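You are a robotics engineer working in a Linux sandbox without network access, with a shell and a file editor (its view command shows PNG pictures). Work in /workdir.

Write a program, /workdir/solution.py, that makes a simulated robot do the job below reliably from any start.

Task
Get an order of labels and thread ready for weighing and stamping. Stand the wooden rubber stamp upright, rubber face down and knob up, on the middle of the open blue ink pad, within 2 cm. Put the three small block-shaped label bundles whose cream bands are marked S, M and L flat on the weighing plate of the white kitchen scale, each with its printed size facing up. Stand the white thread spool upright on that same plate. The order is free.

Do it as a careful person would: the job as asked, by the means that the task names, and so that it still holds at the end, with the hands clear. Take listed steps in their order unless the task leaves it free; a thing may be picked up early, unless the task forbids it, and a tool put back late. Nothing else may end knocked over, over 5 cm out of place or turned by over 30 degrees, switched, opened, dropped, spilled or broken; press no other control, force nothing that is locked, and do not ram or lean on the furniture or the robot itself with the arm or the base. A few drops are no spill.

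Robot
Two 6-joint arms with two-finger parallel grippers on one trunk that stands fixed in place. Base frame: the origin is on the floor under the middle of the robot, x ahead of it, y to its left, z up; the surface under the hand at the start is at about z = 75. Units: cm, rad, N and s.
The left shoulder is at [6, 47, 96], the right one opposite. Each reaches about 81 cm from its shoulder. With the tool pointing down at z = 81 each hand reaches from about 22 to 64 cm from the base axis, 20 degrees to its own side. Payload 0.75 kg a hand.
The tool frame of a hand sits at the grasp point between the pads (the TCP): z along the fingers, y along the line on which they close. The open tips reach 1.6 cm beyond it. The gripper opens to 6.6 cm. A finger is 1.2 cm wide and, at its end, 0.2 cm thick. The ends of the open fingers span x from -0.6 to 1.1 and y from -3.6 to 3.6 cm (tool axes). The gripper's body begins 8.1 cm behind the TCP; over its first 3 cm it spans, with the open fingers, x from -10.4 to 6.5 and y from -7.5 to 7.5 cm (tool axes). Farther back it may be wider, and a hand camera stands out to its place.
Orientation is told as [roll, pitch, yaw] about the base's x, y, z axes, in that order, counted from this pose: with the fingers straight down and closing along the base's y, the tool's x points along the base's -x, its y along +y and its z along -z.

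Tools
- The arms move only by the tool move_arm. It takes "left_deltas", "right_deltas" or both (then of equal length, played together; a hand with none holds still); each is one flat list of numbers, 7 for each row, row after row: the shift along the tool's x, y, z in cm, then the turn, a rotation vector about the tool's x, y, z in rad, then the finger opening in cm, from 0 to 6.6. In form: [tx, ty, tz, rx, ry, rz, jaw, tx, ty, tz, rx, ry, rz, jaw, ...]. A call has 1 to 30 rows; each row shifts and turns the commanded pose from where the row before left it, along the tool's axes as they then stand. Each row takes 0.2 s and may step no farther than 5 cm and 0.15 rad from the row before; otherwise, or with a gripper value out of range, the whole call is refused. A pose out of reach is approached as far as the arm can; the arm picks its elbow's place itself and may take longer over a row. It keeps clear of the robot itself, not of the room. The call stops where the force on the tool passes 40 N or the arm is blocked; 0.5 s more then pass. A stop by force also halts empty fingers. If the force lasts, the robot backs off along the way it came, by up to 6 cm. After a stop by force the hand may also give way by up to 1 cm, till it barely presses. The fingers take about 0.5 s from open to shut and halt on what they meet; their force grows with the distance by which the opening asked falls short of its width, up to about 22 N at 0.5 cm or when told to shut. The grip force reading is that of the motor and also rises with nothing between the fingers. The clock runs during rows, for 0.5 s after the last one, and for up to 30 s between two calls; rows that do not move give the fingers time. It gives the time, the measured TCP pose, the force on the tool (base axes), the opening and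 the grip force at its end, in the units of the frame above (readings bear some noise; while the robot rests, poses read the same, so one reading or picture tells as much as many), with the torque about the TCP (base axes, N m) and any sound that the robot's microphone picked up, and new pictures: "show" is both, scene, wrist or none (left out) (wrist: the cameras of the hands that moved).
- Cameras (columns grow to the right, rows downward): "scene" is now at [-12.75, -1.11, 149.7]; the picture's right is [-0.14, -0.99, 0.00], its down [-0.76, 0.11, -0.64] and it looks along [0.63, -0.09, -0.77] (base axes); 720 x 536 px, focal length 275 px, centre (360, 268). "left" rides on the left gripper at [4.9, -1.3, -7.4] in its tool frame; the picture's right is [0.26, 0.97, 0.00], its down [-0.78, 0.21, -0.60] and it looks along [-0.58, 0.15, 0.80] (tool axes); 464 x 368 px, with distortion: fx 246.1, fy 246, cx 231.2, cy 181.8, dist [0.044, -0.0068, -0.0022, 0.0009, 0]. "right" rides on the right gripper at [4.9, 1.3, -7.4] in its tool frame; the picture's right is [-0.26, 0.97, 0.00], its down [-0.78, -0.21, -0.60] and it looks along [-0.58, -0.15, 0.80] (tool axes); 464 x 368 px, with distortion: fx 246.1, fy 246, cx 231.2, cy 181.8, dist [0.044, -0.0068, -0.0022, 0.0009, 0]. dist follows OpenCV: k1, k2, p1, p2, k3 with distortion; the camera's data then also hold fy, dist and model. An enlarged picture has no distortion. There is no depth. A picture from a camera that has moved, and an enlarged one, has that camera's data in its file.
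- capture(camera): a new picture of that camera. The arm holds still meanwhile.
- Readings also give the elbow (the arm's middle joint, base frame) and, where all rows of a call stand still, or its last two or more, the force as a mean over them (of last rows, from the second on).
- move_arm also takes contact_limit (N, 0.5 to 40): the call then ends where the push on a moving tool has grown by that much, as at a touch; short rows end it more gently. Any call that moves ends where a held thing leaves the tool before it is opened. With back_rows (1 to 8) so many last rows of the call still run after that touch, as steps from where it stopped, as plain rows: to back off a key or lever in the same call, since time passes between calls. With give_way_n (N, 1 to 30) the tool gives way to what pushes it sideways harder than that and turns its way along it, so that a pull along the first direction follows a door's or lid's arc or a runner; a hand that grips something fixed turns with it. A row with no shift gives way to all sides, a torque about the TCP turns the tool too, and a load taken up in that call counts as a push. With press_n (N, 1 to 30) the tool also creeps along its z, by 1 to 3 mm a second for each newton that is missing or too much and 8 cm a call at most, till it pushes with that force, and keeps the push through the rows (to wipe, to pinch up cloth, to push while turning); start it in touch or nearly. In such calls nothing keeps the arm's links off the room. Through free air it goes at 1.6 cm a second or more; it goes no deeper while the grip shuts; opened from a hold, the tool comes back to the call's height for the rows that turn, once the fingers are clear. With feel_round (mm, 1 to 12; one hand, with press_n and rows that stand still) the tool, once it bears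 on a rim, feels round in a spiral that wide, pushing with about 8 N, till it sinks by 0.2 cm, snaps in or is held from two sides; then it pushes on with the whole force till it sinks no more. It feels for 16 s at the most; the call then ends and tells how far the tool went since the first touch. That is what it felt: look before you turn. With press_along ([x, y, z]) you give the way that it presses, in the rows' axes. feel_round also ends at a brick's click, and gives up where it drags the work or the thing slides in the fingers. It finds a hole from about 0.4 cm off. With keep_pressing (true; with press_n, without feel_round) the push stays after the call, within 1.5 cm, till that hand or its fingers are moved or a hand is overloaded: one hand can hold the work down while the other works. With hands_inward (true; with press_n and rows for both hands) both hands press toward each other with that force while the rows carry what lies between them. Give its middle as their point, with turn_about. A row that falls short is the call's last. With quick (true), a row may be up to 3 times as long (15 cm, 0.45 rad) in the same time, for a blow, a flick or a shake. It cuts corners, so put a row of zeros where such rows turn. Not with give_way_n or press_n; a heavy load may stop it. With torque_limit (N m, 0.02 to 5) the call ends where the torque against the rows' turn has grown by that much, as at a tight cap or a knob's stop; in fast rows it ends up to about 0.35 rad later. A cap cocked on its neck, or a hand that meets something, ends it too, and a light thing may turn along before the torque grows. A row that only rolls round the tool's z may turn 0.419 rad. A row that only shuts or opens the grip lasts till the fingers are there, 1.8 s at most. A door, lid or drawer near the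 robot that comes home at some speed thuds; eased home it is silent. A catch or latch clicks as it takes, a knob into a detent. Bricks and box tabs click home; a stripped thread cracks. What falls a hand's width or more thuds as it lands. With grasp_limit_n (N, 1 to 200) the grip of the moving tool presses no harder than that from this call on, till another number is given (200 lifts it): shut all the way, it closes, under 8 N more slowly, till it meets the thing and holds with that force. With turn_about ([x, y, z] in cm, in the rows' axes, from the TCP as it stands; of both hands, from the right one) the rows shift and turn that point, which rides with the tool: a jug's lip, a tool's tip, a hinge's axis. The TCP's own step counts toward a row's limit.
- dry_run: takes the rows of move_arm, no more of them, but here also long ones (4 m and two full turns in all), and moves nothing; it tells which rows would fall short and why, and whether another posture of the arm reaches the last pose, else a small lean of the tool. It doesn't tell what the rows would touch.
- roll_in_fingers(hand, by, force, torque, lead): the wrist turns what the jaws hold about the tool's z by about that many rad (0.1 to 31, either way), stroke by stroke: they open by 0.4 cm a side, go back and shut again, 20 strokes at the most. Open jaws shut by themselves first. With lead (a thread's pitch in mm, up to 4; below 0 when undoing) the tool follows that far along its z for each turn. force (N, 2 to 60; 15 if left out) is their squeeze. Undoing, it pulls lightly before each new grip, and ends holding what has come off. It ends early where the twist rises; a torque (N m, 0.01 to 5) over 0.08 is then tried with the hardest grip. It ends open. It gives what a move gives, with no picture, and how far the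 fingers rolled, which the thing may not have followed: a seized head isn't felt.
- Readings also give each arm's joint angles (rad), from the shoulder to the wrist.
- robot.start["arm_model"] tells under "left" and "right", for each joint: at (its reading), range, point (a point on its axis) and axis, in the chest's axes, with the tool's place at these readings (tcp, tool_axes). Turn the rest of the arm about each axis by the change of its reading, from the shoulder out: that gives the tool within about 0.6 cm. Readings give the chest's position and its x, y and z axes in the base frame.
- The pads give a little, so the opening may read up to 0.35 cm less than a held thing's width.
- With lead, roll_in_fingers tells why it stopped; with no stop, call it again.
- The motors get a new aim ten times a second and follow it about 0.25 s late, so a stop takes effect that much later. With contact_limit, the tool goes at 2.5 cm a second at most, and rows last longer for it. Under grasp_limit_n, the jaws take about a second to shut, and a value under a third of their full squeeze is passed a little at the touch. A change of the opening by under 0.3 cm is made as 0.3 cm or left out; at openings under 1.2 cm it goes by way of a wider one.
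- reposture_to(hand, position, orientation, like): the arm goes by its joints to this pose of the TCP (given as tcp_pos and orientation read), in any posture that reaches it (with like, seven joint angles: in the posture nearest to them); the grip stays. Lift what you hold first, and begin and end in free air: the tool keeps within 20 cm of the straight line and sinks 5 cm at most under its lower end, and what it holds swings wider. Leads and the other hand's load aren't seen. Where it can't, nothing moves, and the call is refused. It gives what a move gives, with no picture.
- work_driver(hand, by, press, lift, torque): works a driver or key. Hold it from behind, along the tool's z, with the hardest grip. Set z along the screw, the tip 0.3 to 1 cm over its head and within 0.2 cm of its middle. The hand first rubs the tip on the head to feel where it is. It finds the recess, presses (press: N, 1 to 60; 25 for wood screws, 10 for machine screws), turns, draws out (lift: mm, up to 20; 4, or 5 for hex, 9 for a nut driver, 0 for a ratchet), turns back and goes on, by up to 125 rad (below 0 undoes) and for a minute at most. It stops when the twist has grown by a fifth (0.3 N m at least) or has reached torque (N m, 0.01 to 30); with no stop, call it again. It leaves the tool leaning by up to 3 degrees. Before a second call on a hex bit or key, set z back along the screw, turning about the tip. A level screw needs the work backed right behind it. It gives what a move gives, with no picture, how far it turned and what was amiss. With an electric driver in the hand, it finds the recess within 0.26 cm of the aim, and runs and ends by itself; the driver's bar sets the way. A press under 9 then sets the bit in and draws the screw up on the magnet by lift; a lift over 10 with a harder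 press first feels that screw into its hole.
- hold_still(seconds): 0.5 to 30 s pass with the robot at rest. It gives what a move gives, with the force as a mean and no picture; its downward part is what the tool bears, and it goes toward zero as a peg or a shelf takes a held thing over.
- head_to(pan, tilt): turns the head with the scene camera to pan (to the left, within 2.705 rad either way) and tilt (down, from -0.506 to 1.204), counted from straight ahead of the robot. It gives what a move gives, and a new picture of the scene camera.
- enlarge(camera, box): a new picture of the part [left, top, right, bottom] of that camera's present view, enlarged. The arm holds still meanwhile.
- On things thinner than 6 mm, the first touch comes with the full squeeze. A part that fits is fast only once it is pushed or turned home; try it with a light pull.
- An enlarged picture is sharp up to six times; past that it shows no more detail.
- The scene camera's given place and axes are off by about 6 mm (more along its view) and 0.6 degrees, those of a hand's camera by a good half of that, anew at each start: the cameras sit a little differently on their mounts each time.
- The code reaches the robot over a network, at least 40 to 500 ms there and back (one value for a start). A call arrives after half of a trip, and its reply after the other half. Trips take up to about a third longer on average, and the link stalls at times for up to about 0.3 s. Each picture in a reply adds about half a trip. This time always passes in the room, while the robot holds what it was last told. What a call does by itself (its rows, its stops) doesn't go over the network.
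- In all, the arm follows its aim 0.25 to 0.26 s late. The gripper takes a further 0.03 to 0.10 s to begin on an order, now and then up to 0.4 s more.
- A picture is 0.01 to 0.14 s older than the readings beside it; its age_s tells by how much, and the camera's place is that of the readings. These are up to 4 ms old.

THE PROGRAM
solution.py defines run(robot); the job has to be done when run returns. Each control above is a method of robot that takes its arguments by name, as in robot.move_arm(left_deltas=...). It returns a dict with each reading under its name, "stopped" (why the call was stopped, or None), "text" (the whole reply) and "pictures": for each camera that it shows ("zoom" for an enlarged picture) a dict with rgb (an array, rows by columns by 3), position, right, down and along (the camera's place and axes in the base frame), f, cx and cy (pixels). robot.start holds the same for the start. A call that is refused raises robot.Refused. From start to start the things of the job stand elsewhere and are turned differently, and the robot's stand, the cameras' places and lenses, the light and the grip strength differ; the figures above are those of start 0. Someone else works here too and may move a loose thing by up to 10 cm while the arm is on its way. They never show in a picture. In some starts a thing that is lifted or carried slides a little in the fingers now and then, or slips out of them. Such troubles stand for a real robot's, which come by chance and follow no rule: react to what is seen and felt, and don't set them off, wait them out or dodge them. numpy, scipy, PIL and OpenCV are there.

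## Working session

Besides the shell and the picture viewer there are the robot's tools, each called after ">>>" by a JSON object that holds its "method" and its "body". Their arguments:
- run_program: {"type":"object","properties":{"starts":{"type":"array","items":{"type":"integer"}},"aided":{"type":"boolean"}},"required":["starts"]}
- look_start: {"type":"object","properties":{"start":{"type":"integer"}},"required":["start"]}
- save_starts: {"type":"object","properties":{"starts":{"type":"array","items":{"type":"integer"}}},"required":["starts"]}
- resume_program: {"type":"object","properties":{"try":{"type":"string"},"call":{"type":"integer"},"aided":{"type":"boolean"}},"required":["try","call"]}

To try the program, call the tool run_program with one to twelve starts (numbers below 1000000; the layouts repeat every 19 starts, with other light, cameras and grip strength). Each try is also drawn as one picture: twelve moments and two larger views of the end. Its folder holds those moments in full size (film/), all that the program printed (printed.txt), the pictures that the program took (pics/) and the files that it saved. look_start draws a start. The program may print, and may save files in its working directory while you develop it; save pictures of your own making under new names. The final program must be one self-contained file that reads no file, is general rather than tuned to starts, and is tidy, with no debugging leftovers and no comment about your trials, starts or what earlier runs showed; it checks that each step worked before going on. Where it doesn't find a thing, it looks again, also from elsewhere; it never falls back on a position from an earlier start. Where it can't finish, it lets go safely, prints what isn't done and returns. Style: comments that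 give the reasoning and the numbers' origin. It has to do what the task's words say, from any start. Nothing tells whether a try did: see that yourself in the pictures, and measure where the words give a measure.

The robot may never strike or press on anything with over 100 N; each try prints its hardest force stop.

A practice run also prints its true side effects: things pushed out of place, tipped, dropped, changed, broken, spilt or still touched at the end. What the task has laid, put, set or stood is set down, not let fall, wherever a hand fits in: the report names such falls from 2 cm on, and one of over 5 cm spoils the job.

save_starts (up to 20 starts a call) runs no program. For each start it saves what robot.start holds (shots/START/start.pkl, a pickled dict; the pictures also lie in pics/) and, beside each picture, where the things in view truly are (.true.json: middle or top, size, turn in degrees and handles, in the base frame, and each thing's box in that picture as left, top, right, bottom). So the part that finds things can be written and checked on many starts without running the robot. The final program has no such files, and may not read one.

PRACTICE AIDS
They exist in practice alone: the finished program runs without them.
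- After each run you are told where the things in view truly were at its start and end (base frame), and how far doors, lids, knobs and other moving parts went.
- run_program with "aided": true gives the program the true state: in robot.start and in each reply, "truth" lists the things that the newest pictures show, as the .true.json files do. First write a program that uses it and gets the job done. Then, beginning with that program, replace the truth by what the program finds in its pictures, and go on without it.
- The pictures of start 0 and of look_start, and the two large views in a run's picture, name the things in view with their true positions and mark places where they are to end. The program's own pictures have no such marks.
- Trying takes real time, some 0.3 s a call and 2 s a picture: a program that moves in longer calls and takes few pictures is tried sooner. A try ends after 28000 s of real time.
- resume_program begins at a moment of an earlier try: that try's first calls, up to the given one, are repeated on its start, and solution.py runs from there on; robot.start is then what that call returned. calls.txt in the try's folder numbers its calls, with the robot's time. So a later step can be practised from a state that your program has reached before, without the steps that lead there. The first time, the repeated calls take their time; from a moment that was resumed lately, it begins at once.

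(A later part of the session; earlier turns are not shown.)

View /workdir/work/scenes0.png

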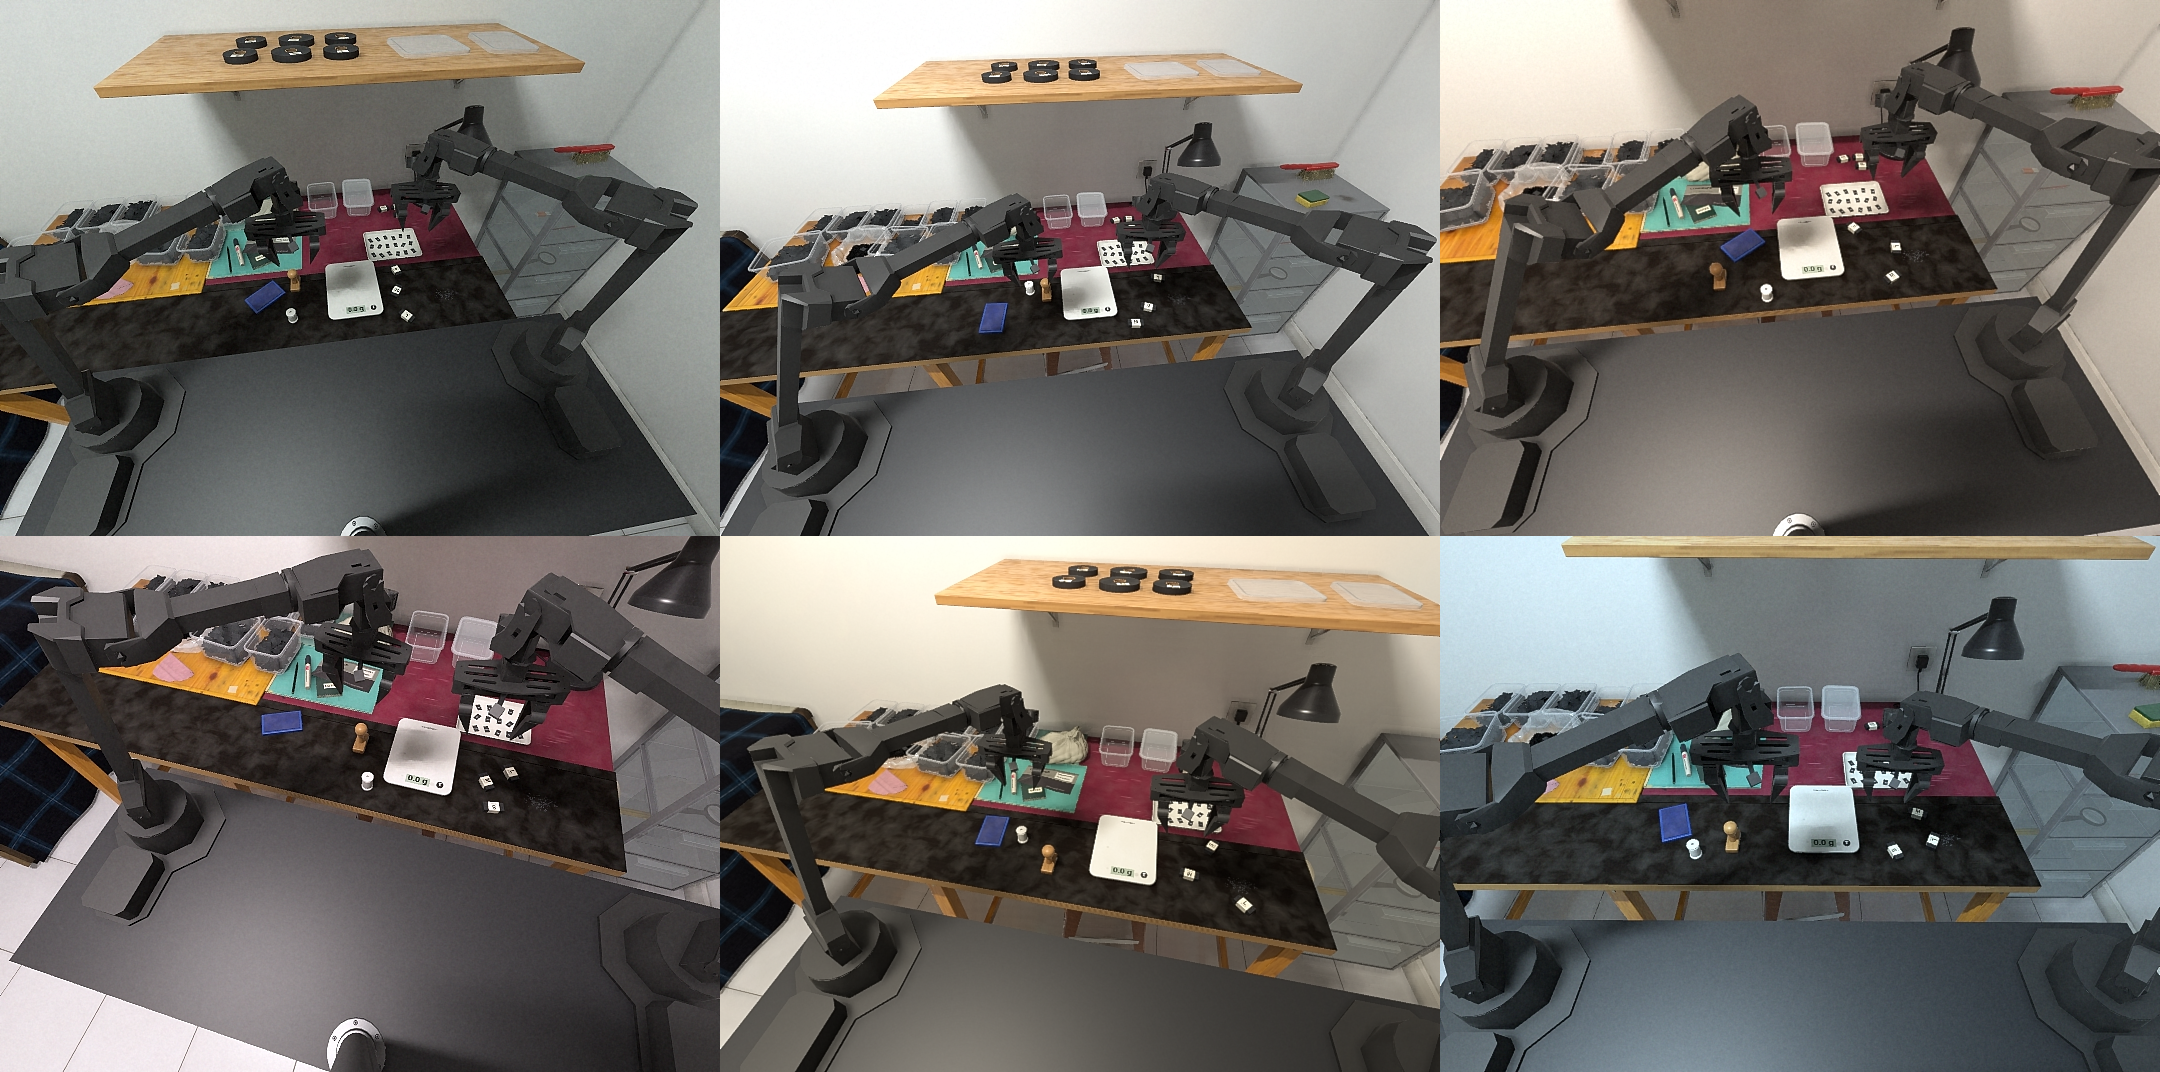

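View /workdir/work/scenes1.png

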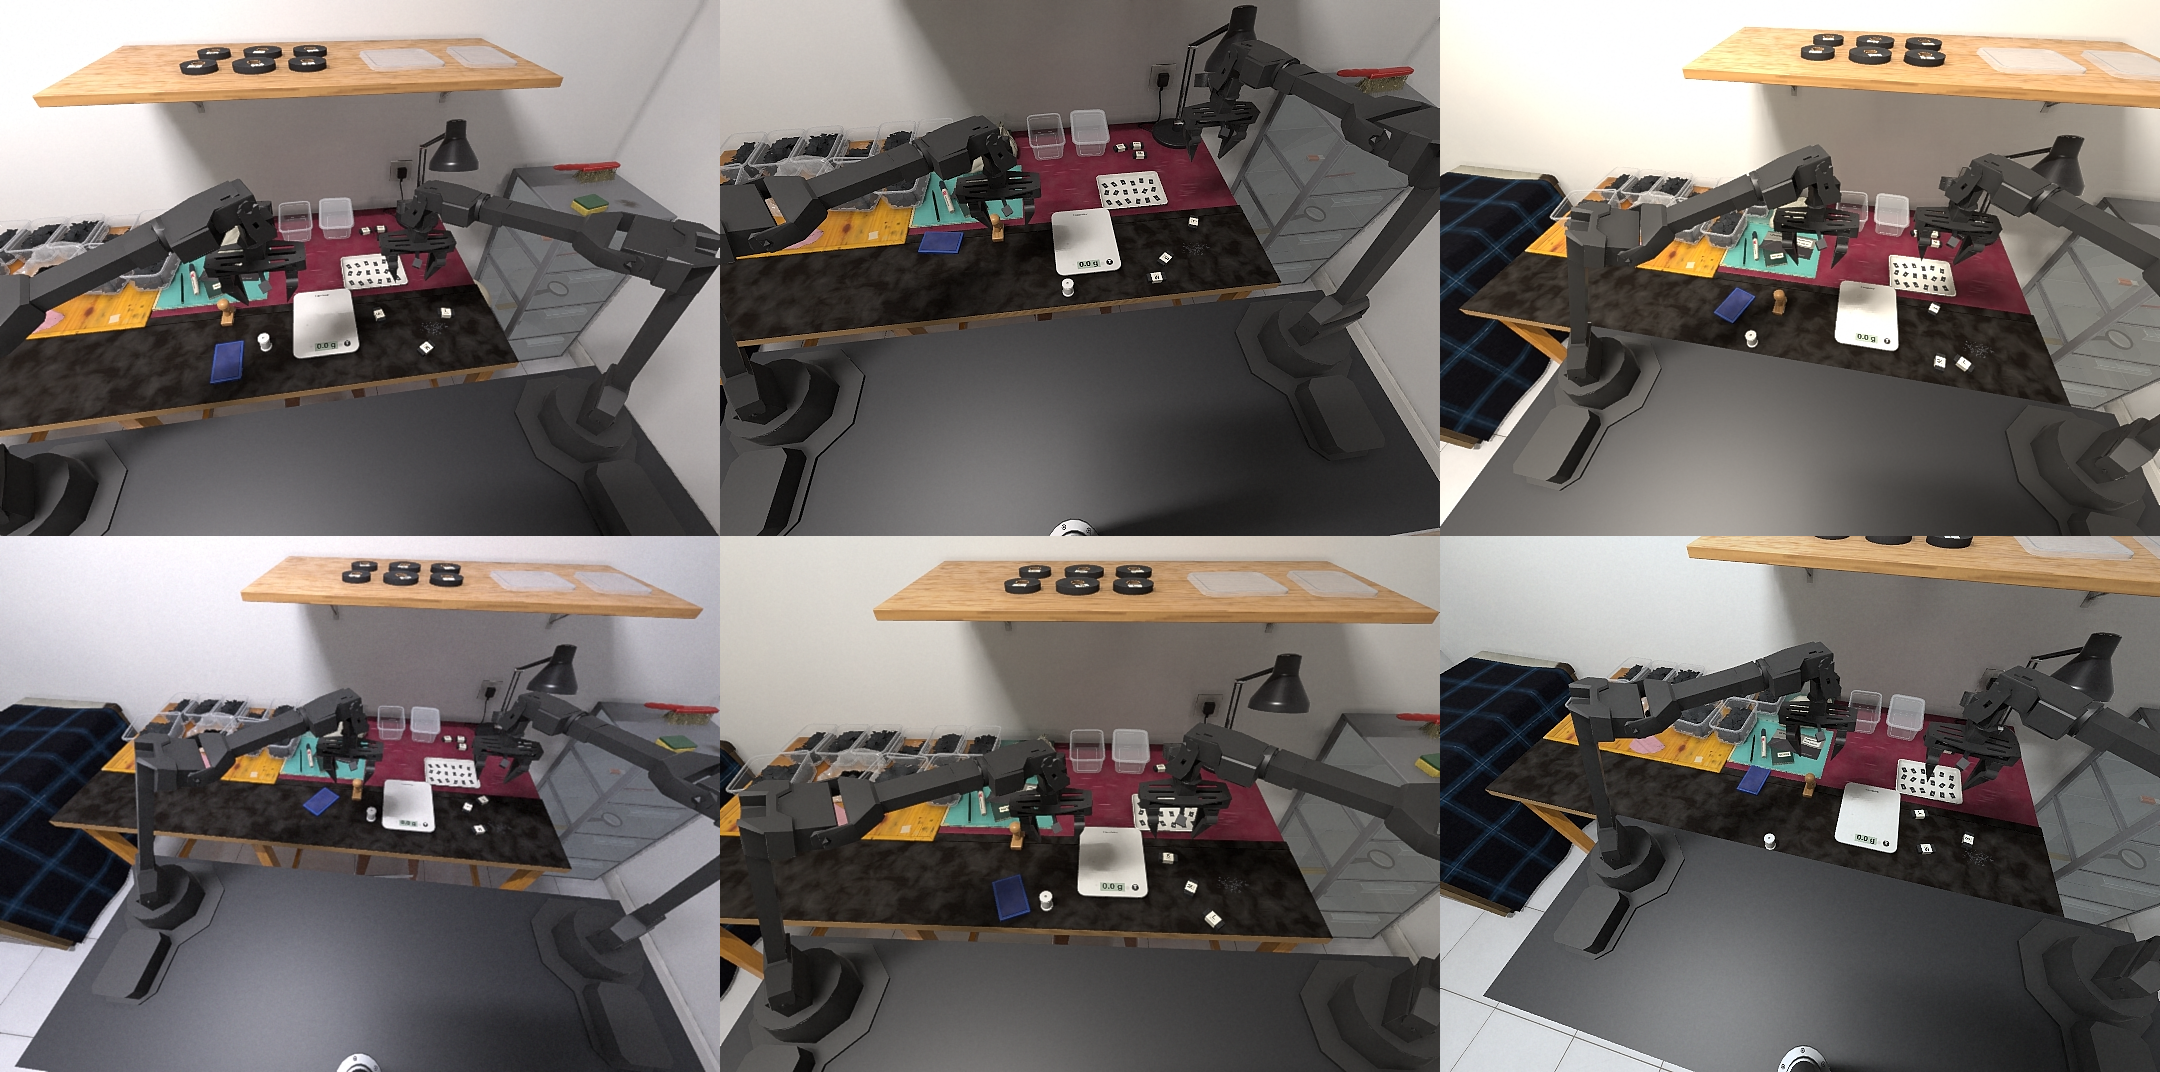

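View /workdir/work/scenes2.png

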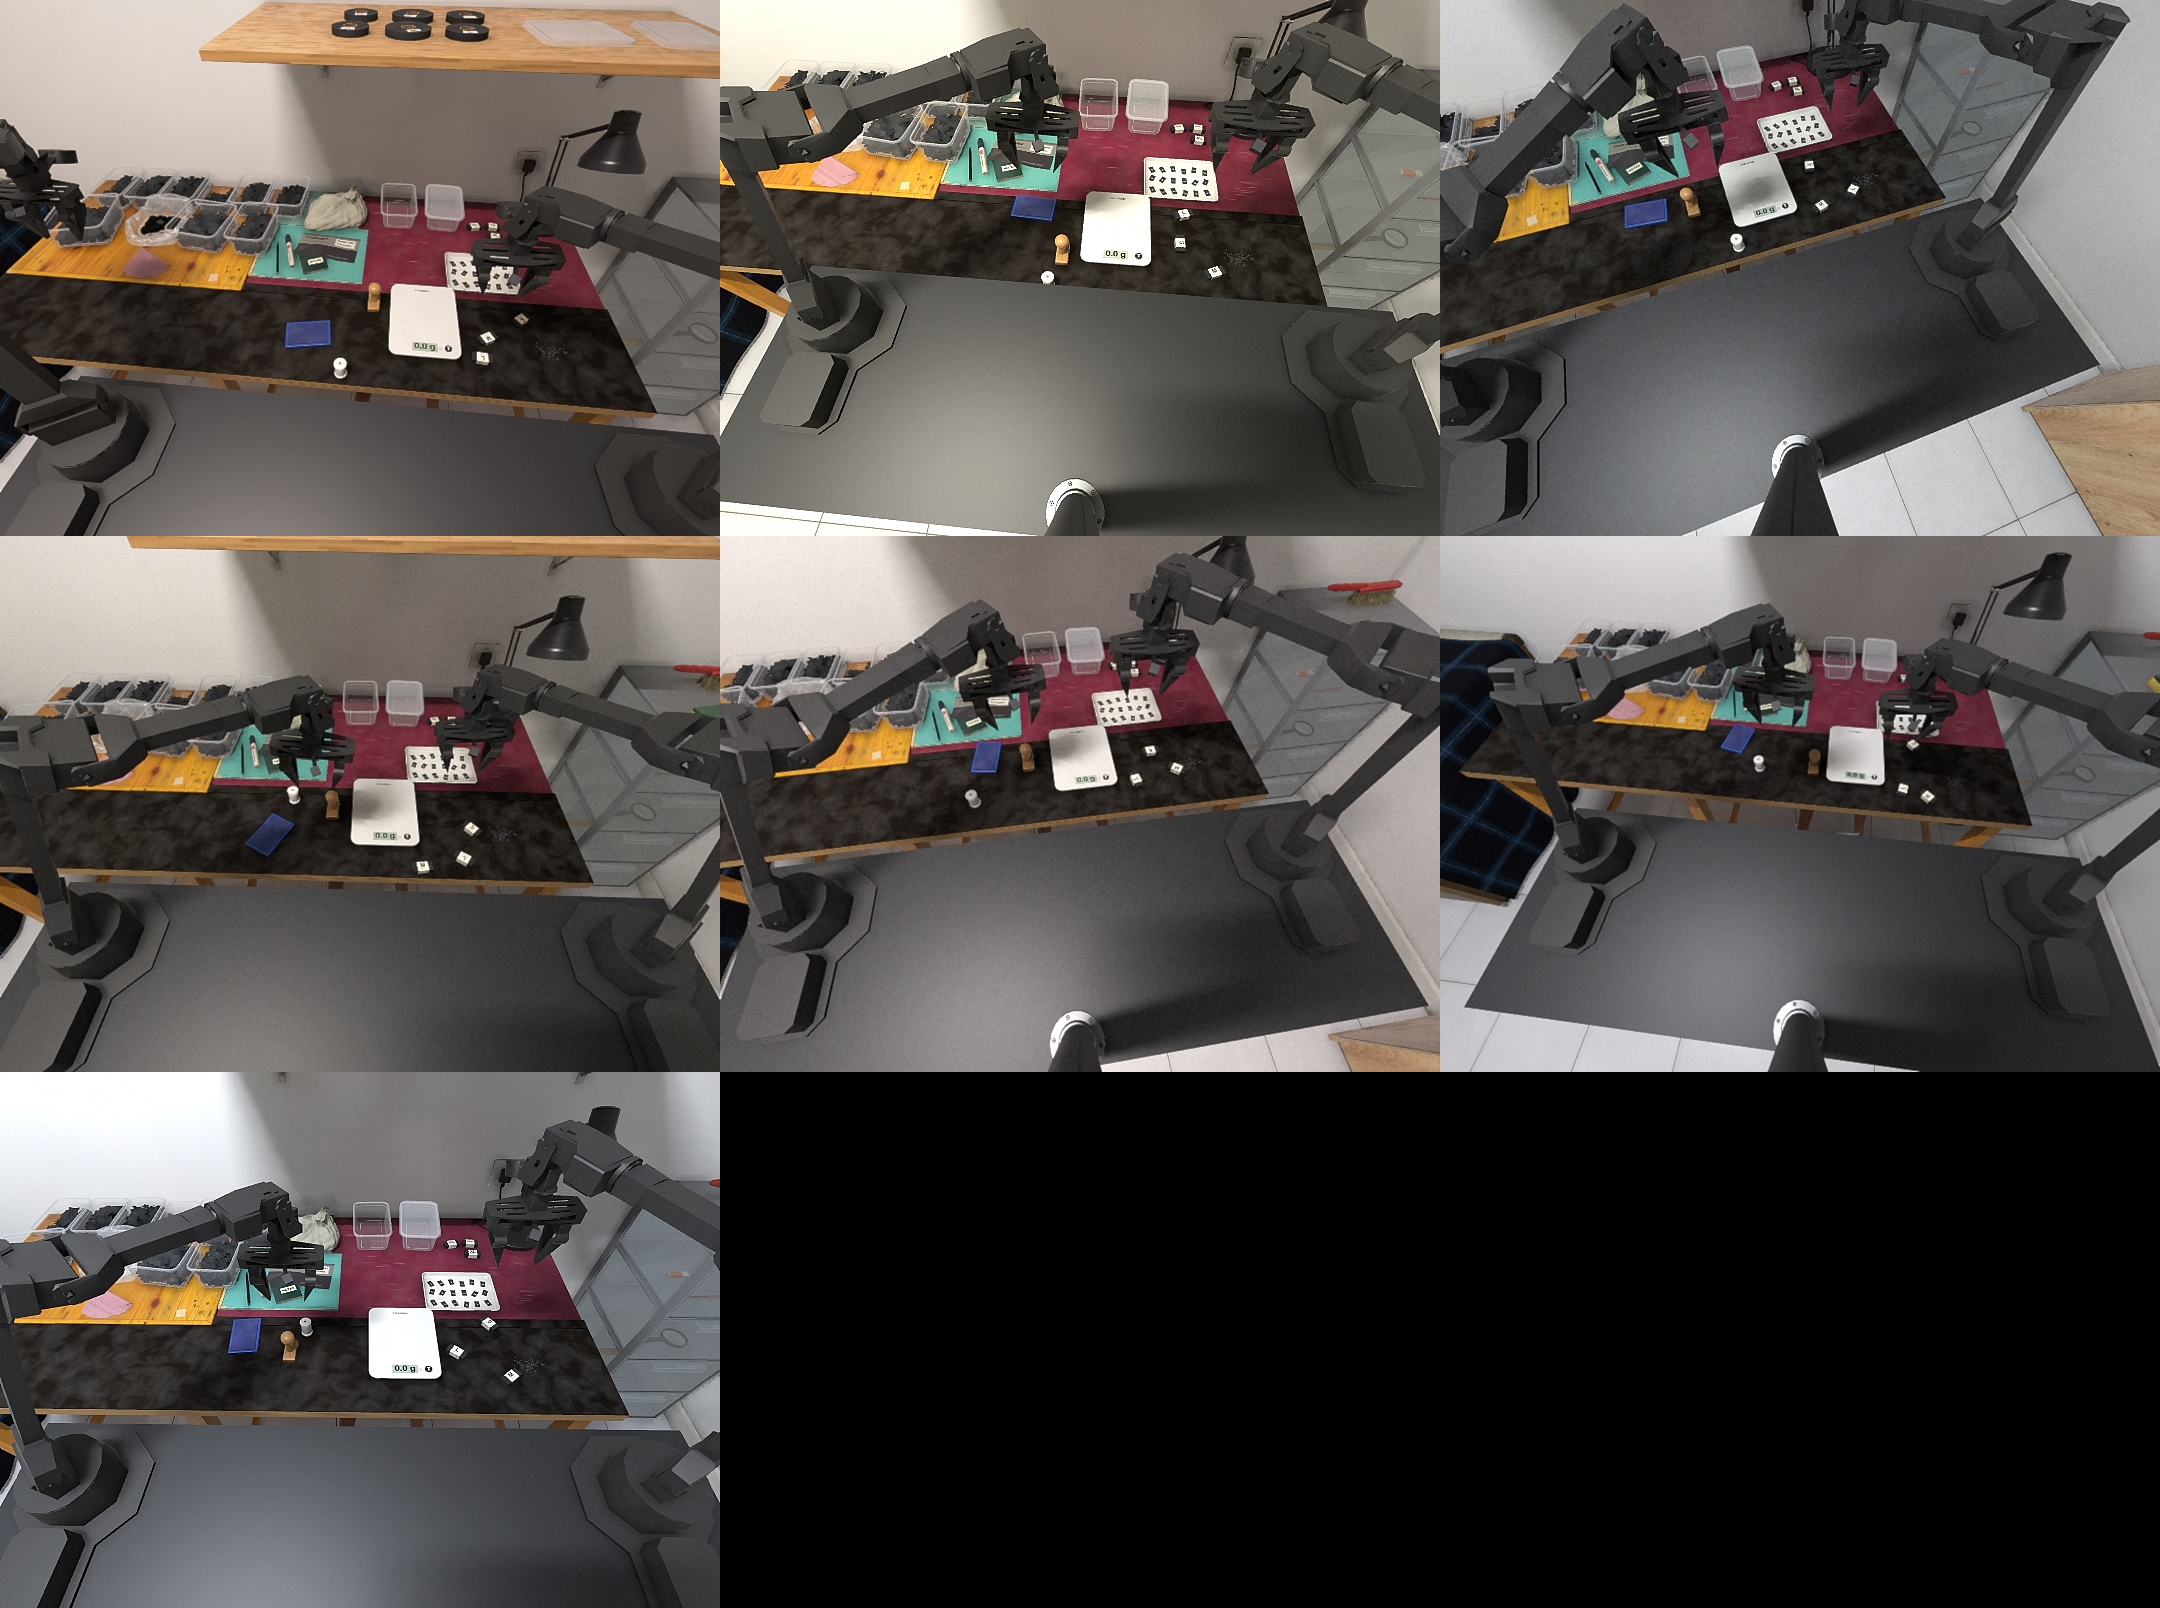

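```bash
cd /workdir; cat > solution.py <<'EOF'
import numpy as np, pickle
from scipy.spatial.transform import Rotation as Rot
R0=np.diag([-1.,1,-1])
def proj(p,X):
    d=np.array(X,float)-p['position']; z=d@p['along']
    return p['cx']+p['f']*(d@p['right'])/z, p['cy']+p['f']*(d@p['down'])/z
def run(robot):
    s=robot.start
    print([k for k in s], [m for m in dir(robot) if not m.startswith('_')])
    print(s.get('truth'))
    r=robot.head_to(pan=0.0,tilt=0.95)
    print(r['text'])
    p=r['pictures']['scene']
    for X,w in [((40,0,75),160),((40,-20,75),60),((40,18,75),60),((75,-25,75),40),((40,-5,76),50)]:
        u,v=proj(p,X)
        r=robot.enlarge(camera='scene',box=[int(u-w),int(v-w*.75),int(u+w),int(v+w*.75)])
        z=r['pictures']['zoom']
        print(r['text'],z['rgb'].shape,{k:v for k,v in z.items() if k!='rgb'},[k for k in r])
    # right hand: down and over a bundle
    cmd=np.array(s['right_tcp_pos'])
    def go(hand,d,n,jaw=6.6,**k):
        d=R0.T@np.array(d,float)/n
        r=robot.move_arm(**{hand+'_deltas':[*d,0,0,0,jaw]*n},**k)
        print(r['text']); return r
    go('right',[0,2,-14],5,show='both')
    go('right',[0,0,-5],2,show='wrist')
    go('right',[0,0,-5],2,show='wrist')
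    r=robot.enlarge(camera='right',box=[131,82,331,232]); z=r['pictures']['zoom'];print(r['text'],z['rgb'].shape,{k:v for k,v in z.items() if k!='rgb'})
    go('right',[0,0,0],3,jaw=3.0,show='both')
    go('right',[0,0,0],3,jaw=0.0,show='both')
    go('left',[3,6,-14],5,show='both')
    go('left',[0,0,-5],2,show='wrist')
    go('left',[0,0,5],2,show='wrist')
    go('left',[13,0,0],4,show='wrist')
    go('left',[0,0,-4],2,show='both')
EOF
```

```text
(no output)
```

>>> {"method": "run_program", "body": {"starts": [0], "aided": true}}

```text
start 0: the program ran to its end; ended at 16 s after 17 calls; force stops 0; side effects: none; picture: runs/002_start0/film.png
truly, at the start (base frame, cm): rubber stamp middle [43.7, 13.8, 78.9], turned 0.0 degrees; ink pad middle [40.0, 23.5, 75.6], turned 129.0 degrees; label bundle middle [44.9, -20.8, 75.7], turned 15.0 degrees; kitchen scale pan top [40.8, -5.0, 76.8], turned -90.0 degrees; label bundle middle [36.2, -19.1, 75.7], turned 143.0 degrees; label bundle middle [26.7, -20.2, 75.7], turned 40.0 degrees; thread spool middle [30.7, 14.4, 77.1], turned 78.0 degrees; kitchen scale tare button middle [30.4, -10.5, 76.9], slid to -0.0 (shut 0.0, open 0.2); kitchen scale middle [39.0, -5.0, 75.9], turned -90.0 degrees; size label middle [53.1, -23.5, 74.9], turned -16.0 degrees; size label middle [53.1, -17.5, 74.9], turned 26.0 degrees; size label middle [53.6, -20.4, 74.9], turned 21.0 degrees; size label middle [53.2, -26.5, 74.9], turned 0.0 degrees; size label middle [53.7, -14.5, 74.9], turned 19.0 degrees; size label middle [53.8, -29.5, 74.9], turned 20.0 degrees; size label middle [57.5, -20.4, 74.9], turned -2.0 degrees
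truly, at the end (base frame, cm): rubber stamp middle [43.7, 13.8, 78.9], turned 0.0 degrees; ink pad middle [40.0, 23.5, 75.6], turned 129.0 degrees; label bundle middle [44.9, -20.8, 75.7], turned 15.0 degrees; kitchen scale pan top [40.8, -5.0, 76.8], turned -90.0 degrees; label bundle middle [36.2, -19.1, 75.7], turned 143.0 degrees; label bundle middle [26.7, -20.2, 75.7], turned 40.0 degrees; thread spool middle [30.7, 14.4, 77.1], turned 78.0 degrees; kitchen scale middle [39.0, -5.0, 75.9], turned -90.0 degrees; sorting tray middle [57.5, -22.0, 75.3], turned -90.0 degrees; size label middle [57.2, -26.5, 74.9], turned -34.0 degrees; notebook middle [58.5, 27.3, 75.4], turned -158.0 degrees; plastic mailer middle [64.8, 23.7, 75.3], its own corners [[60.1, 33.6, 76.1], [58.4, 14.8, 75.0], [69.4, 13.8, 75.0], [71.0, 32.7, 75.0]], 100% lying open; ledger middle [62.7, 28.4, 74.7], turned -90.0 degrees; size label middle [62.1, -26.5, 74.9], turned -10.0 degrees; marker middle [60.6, 34.5, 75.9], turned -70.0 degrees; pen middle [58.7, 38.0, 75.3], turned 14.0 degrees
truly, parts that move: kitchen scale tare button slides from 0 (shut) to 2 (open) mm: -0 at the start, -0 to -0 on the way, -0 at the end
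, 0.0, 0.0], [0.0, 1.0, 0.0], [0.0, 0.0, 1.0]]
head pan, tilt: [-0.002, 0.948]
time_s: 13.0
left_tcp_pos: [30.41, 14.53, 90.52]
left_orientation: [0.033, 0.021, 0.0]
left_contact_force: [-1.0, -0.2, -8.1]
left_torque: [-0.17, -0.22, -0.03]
left_finger_gap: 6.59
left_gripper_force: 0.1
left_joint angles: [0.927, 0.286, 0.0, 1.719, -0.003, 1.175, 0.927]
left_elbow: [14.47, 35.7, 123.09]
right_tcp_pos: [35.94, -19.68, 80.95]
right_orientation: [-0.005, -0.002, 0.0]
right_contact_force: [-0.5, -0.9, 3.8]
right_torque: [-0.21, 0.13, 0.01]
right_finger_gap: 0.0
right_gripper_force: 17.3
right_joint angles: [0.742, 0.435, 0.0, 1.857, -0.005, 0.852, 0.744]
right_elbow: [19.3, -34.79, 120.69]
left joints allow a turn about the tool's z of: [3.84, -2.094]
chest position: [-0.01, 0.01, 96.0]
chest axes: [[1.0, 0.0, 0.0], [0.0, 1.0, 0.0], [0.0, 0.0, 1.0]]
head pan, tilt: [-0.002, 0.948]
time_s: 14.5
left_tcp_pos: [43.53, 14.31, 91.86]
left_orientation: [0.005, 0.002, 0.0]
left_contact_force: [-14.8, 13.4, -2.7]
left_torque: [-0.15, -0.27, -0.03]
left_finger_gap: 6.59
left_gripper_force: 0.1
left_joint angles: [0.717, 0.546, 0.0, 1.251, -0.002, 1.351, 0.717]
left_elbow: [21.59, 33.42, 118.58]
right_tcp_pos: [35.92, -19.68, 80.94]
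right_orientation: [-0.005, -0.002, 0.0]
right_contact_force: [-1.5, -0.8, 3.5]
right_torque: [-0.14, 0.1, 0.05]
right_finger_gap: 0.0
right_gripper_force: 17.7
right_joint angles: [0.742, 0.435, 0.0, 1.857, -0.005, 0.852, 0.744]
right_elbow: [19.3, -34.79, 120.69]
left joints allow a turn about the tool's z of: [3.665, -2.269]
chest position: [-0.01, 0.01, 96.0]
chest axes: [[1.0, 0.0, 0.0], [0.0, 1.0, 0.0], [0.0, 0.0, 1.0]]
head pan, tilt: [-0.002, 0.948]
time_s: 15.5
left_tcp_pos: [43.99, 13.98, 88.43]
left_orientation: [0.0, -0.004, 0.0]
left_contact_force: [3.6, -2.9, 6.6]
left_torque: [0.3, 0.15, 0.0]
left_finger_gap: 6.59
left_gripper_force: 0.1
left_joint angles: [0.716, 0.593, 0.0, 1.286, -0.002, 1.26, 0.716]
left_elbow: [22.4, 32.69, 117.49]
right_tcp_pos: [35.92, -19.68, 80.92]
right_orientation: [-0.005, -0.002, 0.0]
right_contact_force: [-0.1, -0.7, 2.5]
right_torque: [-0.13, 0.15, 0.01]
right_finger_gap: 0.0
right_gripper_force: 17.8
right_joint angles: [0.742, 0.435, 0.0, 1.857, -0.005, 0.852, 0.744]
right_elbow: [19.3, -34.79, 120.69]
left joints allow a turn about the tool's z of: [3.665, -2.269]
chest position: [-0.01, 0.01, 96.0]
chest axes: [[1.0, 0.0, 0.0], [0.0, 1.0, 0.0], [0.0, 0.0, 1.0]]
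head pan, tilt: [-0.002, 0.948]
```

```bash
cd /workdir; ls runs/002_start0 runs/002_start0/pics; cat runs/002_start0/calls.txt; grep -v -E "elbow|chest|joint|head|torque" runs/002_start0/printed.txt | cut -c1-700
```

```text
runs/002_start0:
calls.txt
film
film.png
pics
printed.txt
solution.py

runs/002_start0/pics:
000_left.json
000_left.png
000_right.json
000_right.png
000_scene.json
000_scene.png
001_scene.json
001_scene.png
002_zoom.json
002_zoom.png
003_zoom.json
003_zoom.png
004_zoom.json
004_zoom.png
005_zoom.json
005_zoom.png
006_zoom.json
006_zoom.png
007_right.json
007_right.png
007_scene.json
007_scene.png
008_right.json
008_right.png
009_right.json
009_right.png
010_zoom.json
010_zoom.png
011_right.json
011_right.png
011_scene.json
011_scene.png
012_right.json
012_right.png
012_scene.json
012_scene.png
013_left.json
013_left.png
013_scene.json
013_scene.png
014_left.json
014_left.png
015_left.json
015_left.png
016_left.json
016_left.png
017_left.json
017_left.png
017_scene.json
017_scene.png
1 1.2 s head_to
2 1.3 s enlarge
3 1.5 s enlarge
4 1.6 s enlarge
5 1.8 s enlarge
6 2.0 s enlarge
7 3.6 s move_arm
8 4.8 s move_arm
9 5.8 s move_arm
10 6.0 s enlarge
11 7.4 s move_arm
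12 8.9 s move_arm
13 10.8 s move_arm
14 11.9 s move_arm
15 13.0 s move_arm
16 14.5 s move_arm
17 15.5 s move_arm
[{'name': 'rubber stamp', 'centre': [43.7, 13.8, 78.9], 'size': [6.2, 3.2, 7.8], 'yaw': 0.0, 'tilt': 0, 'foot_top_z': [75.0, 82.8], 'handles': [[43.7, 13.8, 81.1]]}, {'name': 'ink pad', 'centre': [40.0, 23.5, 75.6], 'size': [11.0, 7.2, 1.2], 'yaw': 129.0, 'tilt': 0, 'foot_top_z': [75.0, 76.1]}, {'name': 'label bundle', 'centre': [44.9, -20.8, 75.7], 'size': [4.8, 2.2, 1.4], 'yaw': 15.0, 'tilt': 0, 'foot_top_z': [75.0, 76.3]}, {'name': 'kitchen scale pan', 'top': [40.8, -5.0, 76.8], 'size': [14.6, 14.0], 'yaw': -90.0}, {'name': 'label bundle', 'centre': [36.2, -19.1, 75.7], 'size': [4.8, 2.2, 1.4], 'yaw': 143.0, 'tilt': 0, 'foot_top_z': [75.0, 76.3]}, {'name': 'label bundle', 'centre': [26.7,
time_s: 1.2
left_tcp_pos: [27.9, 8.1, 105.58]
left_orientation: [0.012, 0.004, -0.002]
left_contact_force: [0.8, -0.9, 1.0]
left_finger_gap: 6.59
left_gripper_force: 0.1
right_tcp_pos: [35.95, -21.39, 104.68]
right_orientation: [-0.007, 0.009, 0.0]
right_contact_force: [0.3, 0.7, 0.9]
right_finger_gap: 6.59
right_gripper_force: 0.1
2.23 times; it has an f, cx and cy of its own (536, 720, 3) {'position': array([-1.3080e+01, -1.0000e-02,  1.4918e+02]), 'right': array([-0.0011, -1.    ,  0.    ]), 'down': array([-0.8123,  0.0009, -0.5832]), 'along': array([ 5.832e-01, -6.000e-04, -8.123e-01]), 'f': 613.7, 'cx': 362.2, 'cy': 268.0, 'age_s': 0.026} ['stopped', 'text', '2.23 times; it has an f, cx and cy of its own', 'truth', 'pictures']
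5.96 times; it has an f, cx and cy of its own (536, 720, 3) {'position': array([-1.3080e+01, -1.0000e-02,  1.4918e+02]), 'right': array([-0.001, -1.   ,  0.   ]), 'down': array([-0.8124,  0.0009, -0.5832]), 'along': array([ 5.832e-01, -6.000e-04, -8.124e-01]), 'f': 1636.5, 'cx': 2.7, 'cy': 268.0, 'age_s': 0.039} ['stopped', 'text', '5.96 times; it has an f, cx and cy of its own', 'truth', 'pictures']
5.96 times; it has an f, cx and cy of its own (536, 720, 3) {'position': array([-1.3080e+01, -1.0000e-02,  1.4918e+02]), 'right': array([-0.001, -1.   ,  0.   ]), 'down': array([-8.124e-01,  8.000e-04, -5.832e-01]), 'along': array([ 5.832e-01, -6.000e-04, -8.124e-01]), 'f': 1636.5, 'cx': 687.6, 'cy': 268.0, 'age_s': 0.032} ['stopped', 'text', '5.96 times; it has an f, cx and cy of its own', 'truth', 'pictures']
8.93 times; it has an f, cx and cy of its own (536, 720, 3) {'position': array([-1.3080e+01, -1.0000e-02,  1.4918e+02]), 'right': array([-0.001, -1.   ,  0.   ]), 'down': array([-8.124e-01,  8.000e-04, -5.832e-01]), 'along': array([ 5.832e-01, -6.000e-04, -8.124e-01]), 'f': 2454.7, 'cx': -184.9, 'cy': 893.3, 'age_s': 0.048} ['stopped', 'text', '8.93 times; it has an f, cx and cy of its own', 'truth', 'pictures']
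7.15 times; it has an f, cx and cy of its own (536, 720, 3) {'position': array([-1.3080e+01, -1.0000e-02,  1.4918e+02]), 'right': array([-0.001, -1.   ,  0.   ]), 'down': array([-8.124e-01,  8.000e-04, -5.832e-01]), 'along': array([ 5.832e-01, -6.000e-04, -8.124e-01]), 'f': 1963.8, 'cx': 259.9, 'cy': 278.7, 'age_s': 0.028} ['stopped', 'text', '7.15 times; it has an f, cx and cy of its own', 'truth', 'pictures']
time_s: 3.6
left_tcp_pos: [27.9, 8.09, 105.58]
left_orientation: [0.012, 0.004, -0.002]
left_contact_force: [1.0, -0.2, 0.8]
left_finger_gap: 6.59
left_gripper_force: 0.1
right_tcp_pos: [36.11, -19.55, 91.52]
right_orientation: [0.0, 0.0, 0.002]
right_contact_force: [2.1, 2.1, 5.2]
right_finger_gap: 6.59
right_gripper_force: 0.0
time_s: 4.8
left_tcp_pos: [27.89, 8.08, 105.58]
left_orientation: [0.012, 0.004, -0.002]
left_contact_force: [0.2, -0.8, 0.5]
left_finger_gap: 6.59
left_gripper_force: 0.2
right_tcp_pos: [36.1, -19.5, 86.4]
right_orientation: [0.0, 0.0, 0.002]
right_contact_force: [2.8, 1.4, 6.1]
right_finger_gap: 6.59
right_gripper_force: 0.0
time_s: 5.8
left_tcp_pos: [27.89, 8.08, 105.58]
left_orientation: [0.012, 0.004, -0.002]
left_contact_force: [0.1, 0.5, 0.5]
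left_finger_gap: 6.59
left_gripper_force: 0.0
right_tcp_pos: [36.03, -19.56, 81.27]
right_orientation: [0.0, 0.0, 0.002]
right_contact_force: [1.2, 2.3, 5.0]
right_finger_gap: 6.59
right_gripper_force: 0.0
2.34 times; it has an f, cx and cy of its own (374, 464, 3) {'position': array([ 31.13, -18.3 ,  88.55]), 'right': array([0.2558, 0.9668, 0.0022]), 'down': array([ 0.775 , -0.2064,  0.5973]), 'along': array([ 0.5779, -0.1511, -0.8021]), 'f': 575.2, 'cx': 232.6, 'cy': 243.7, 'age_s': 0.023}
time_s: 7.4
left_tcp_pos: [27.89, 8.08, 105.58]
left_orientation: [0.012, 0.004, -0.002]
left_contact_force: [0.2, -0.2, 0.7]
left_mean force: [0.34, -0.18, 0.43]
left_finger_gap: 6.59
left_gripper_force: 0.0
right_tcp_pos: [36.01, -19.65, 81.08]
right_orientation: [-0.005, -0.002, 0.0]
right_contact_force: [0.8, -1.6, 5.2]
right_mean force: [0.89, -0.01, 5.35]
right_finger_gap: 3.01
right_gripper_force: 0.1
time_s: 8.9
left_tcp_pos: [27.89, 8.07, 105.58]
left_orientation: [0.012, 0.004, -0.002]
left_contact_force: [0.7, -0.4, -0.5]
left_mean force: [0.52, 0.23, 0.36]
left_finger_gap: 6.59
left_gripper_force: 0.0
right_tcp_pos: [35.96, -19.68, 80.99]
right_orientation: [-0.004, -0.002, 0.0]
right_contact_force: [0.9, 0.6, 4.1]
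right_mean force: [2.41, 1.46, 4.88]
right_finger_gap: 0.0
right_gripper_force: 17.5
time_s: 10.8
left_tcp_pos: [30.65, 14.2, 91.38]
left_orientation: [0.019, 0.01, 0.0]
left_contact_force: [8.6, -11.0, 1.2]
left_finger_gap: 6.59
left_gripper_force: 0.0
right_tcp_pos: [35.94, -19.69, 80.96]
right_orientation: [-0.004, -0.002, 0.0]
right_contact_force: [-0.6, 0.5, 3.7]
right_finger_gap: 0.0
right_gripper_force: 17.5
time_s: 11.9
left_tcp_pos: [30.8, 14.04, 87.49]
left_orientation: [-0.002, -0.005, 0.0]
left_contact_force: [1.2, -3.3, 5.5]
left_finger_gap: 6.59
left_gripper_force: 0.1
right_tcp_pos: [35.93, -19.69, 80.95]
right_orientation: [-0.004, -0.002, 0.0]
right_contact_force: [0.1, -0.5, 4.4]
right_finger_gap: 0.0
right_gripper_force: 17.8
time_s: 13.0
left_tcp_pos: [30.41, 14.53, 90.52]
left_orientation: [0.033, 0.021, 0.0]
left_contact_force: [-1.0, -0.2, -8.1]
left_finger_gap: 6.59
left_gripper_force: 0.1
right_tcp_pos: [35.94, -19.68, 80.95]
right_orientation: [-0.005, -0.002, 0.0]
right_contact_force: [-0.5, -0.9, 3.8]
right_finger_gap: 0.0
right_gripper_force: 17.3
time_s: 14.5
left_tcp_pos: [43.53, 14.31, 91.86]
left_orientation: [0.005, 0.002, 0.0]
left_contact_force: [-14.8, 13.4, -2.7]
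left_finger_gap: 6.59
left_gripper_force: 0.1
right_tcp_pos: [35.92, -19.68, 80.94]
right_orientation: [-0.005, -0.002, 0.0]
right_contact_force: [-1.5, -0.8, 3.5]
right_finger_gap: 0.0
right_gripper_force: 17.7
time_s: 15.5
left_tcp_pos: [43.99, 13.98, 88.43]
left_orientation: [0.0, -0.004, 0.0]
left_contact_force: [3.6, -2.9, 6.6]
left_finger_gap: 6.59
left_gripper_force: 0.1
right_tcp_pos: [35.92, -19.68, 80.92]
right_orientation: [-0.005, -0.002, 0.0]
right_contact_force: [-0.1, -0.7, 2.5]
right_finger_gap: 0.0
right_gripper_force: 17.8
```

View /workdir/runs/002_start0/film.png

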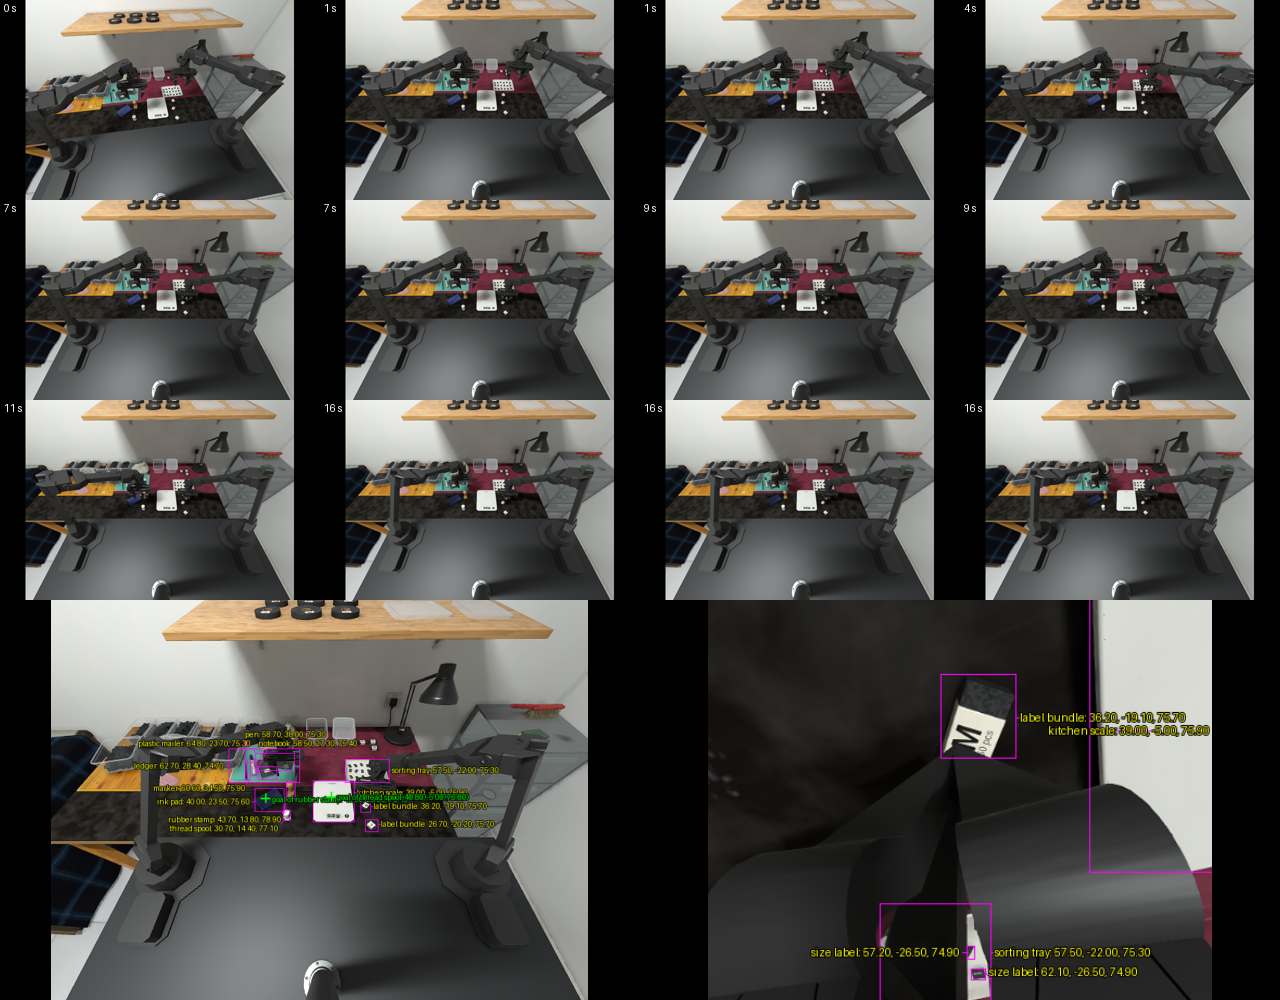

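```bash
cd /workdir; cat > work/mont.py <<'EOF'
import sys
from PIL import Image, ImageDraw
def mont(files,out,cols=3,scale=1.0):
    ims=[Image.open(f).convert('RGB') for f in files]
    w=max(i.width for i in ims); h=max(i.height for i in ims)
    rows=(len(ims)+cols-1)//cols
    W=Image.new('RGB',(w*cols,h*rows))
    for k,(i,f) in enumerate(zip(ims,files)):
        W.paste(i,(w*(k%cols),h*(k//cols)))
        ImageDraw.Draw(W).text((w*(k%cols)+3,h*(k//cols)+3),'/'.join(f.split('/')[-3:]),fill=(255,255,0))
    if scale!=1: W=W.resize((int(W.width*scale),int(W.height*scale)),Image.LANCZOS)
    W.save(out)
if __name__=='__main__':
    mont(sys.argv[4:],sys.argv[1],int(sys.argv[2]),float(sys.argv[3]))
EOF
P=runs/002_start0/pics; python3 work/mont.py work/a.png 2 1 $P/00[3-6]_zoom.png; python3 work/mont.py work/b.png 4 1 $P/00[7-9]_right.png $P/010_zoom.png $P/01[12]_right.png $P/01*_left.png
```

```text
(no output)
```

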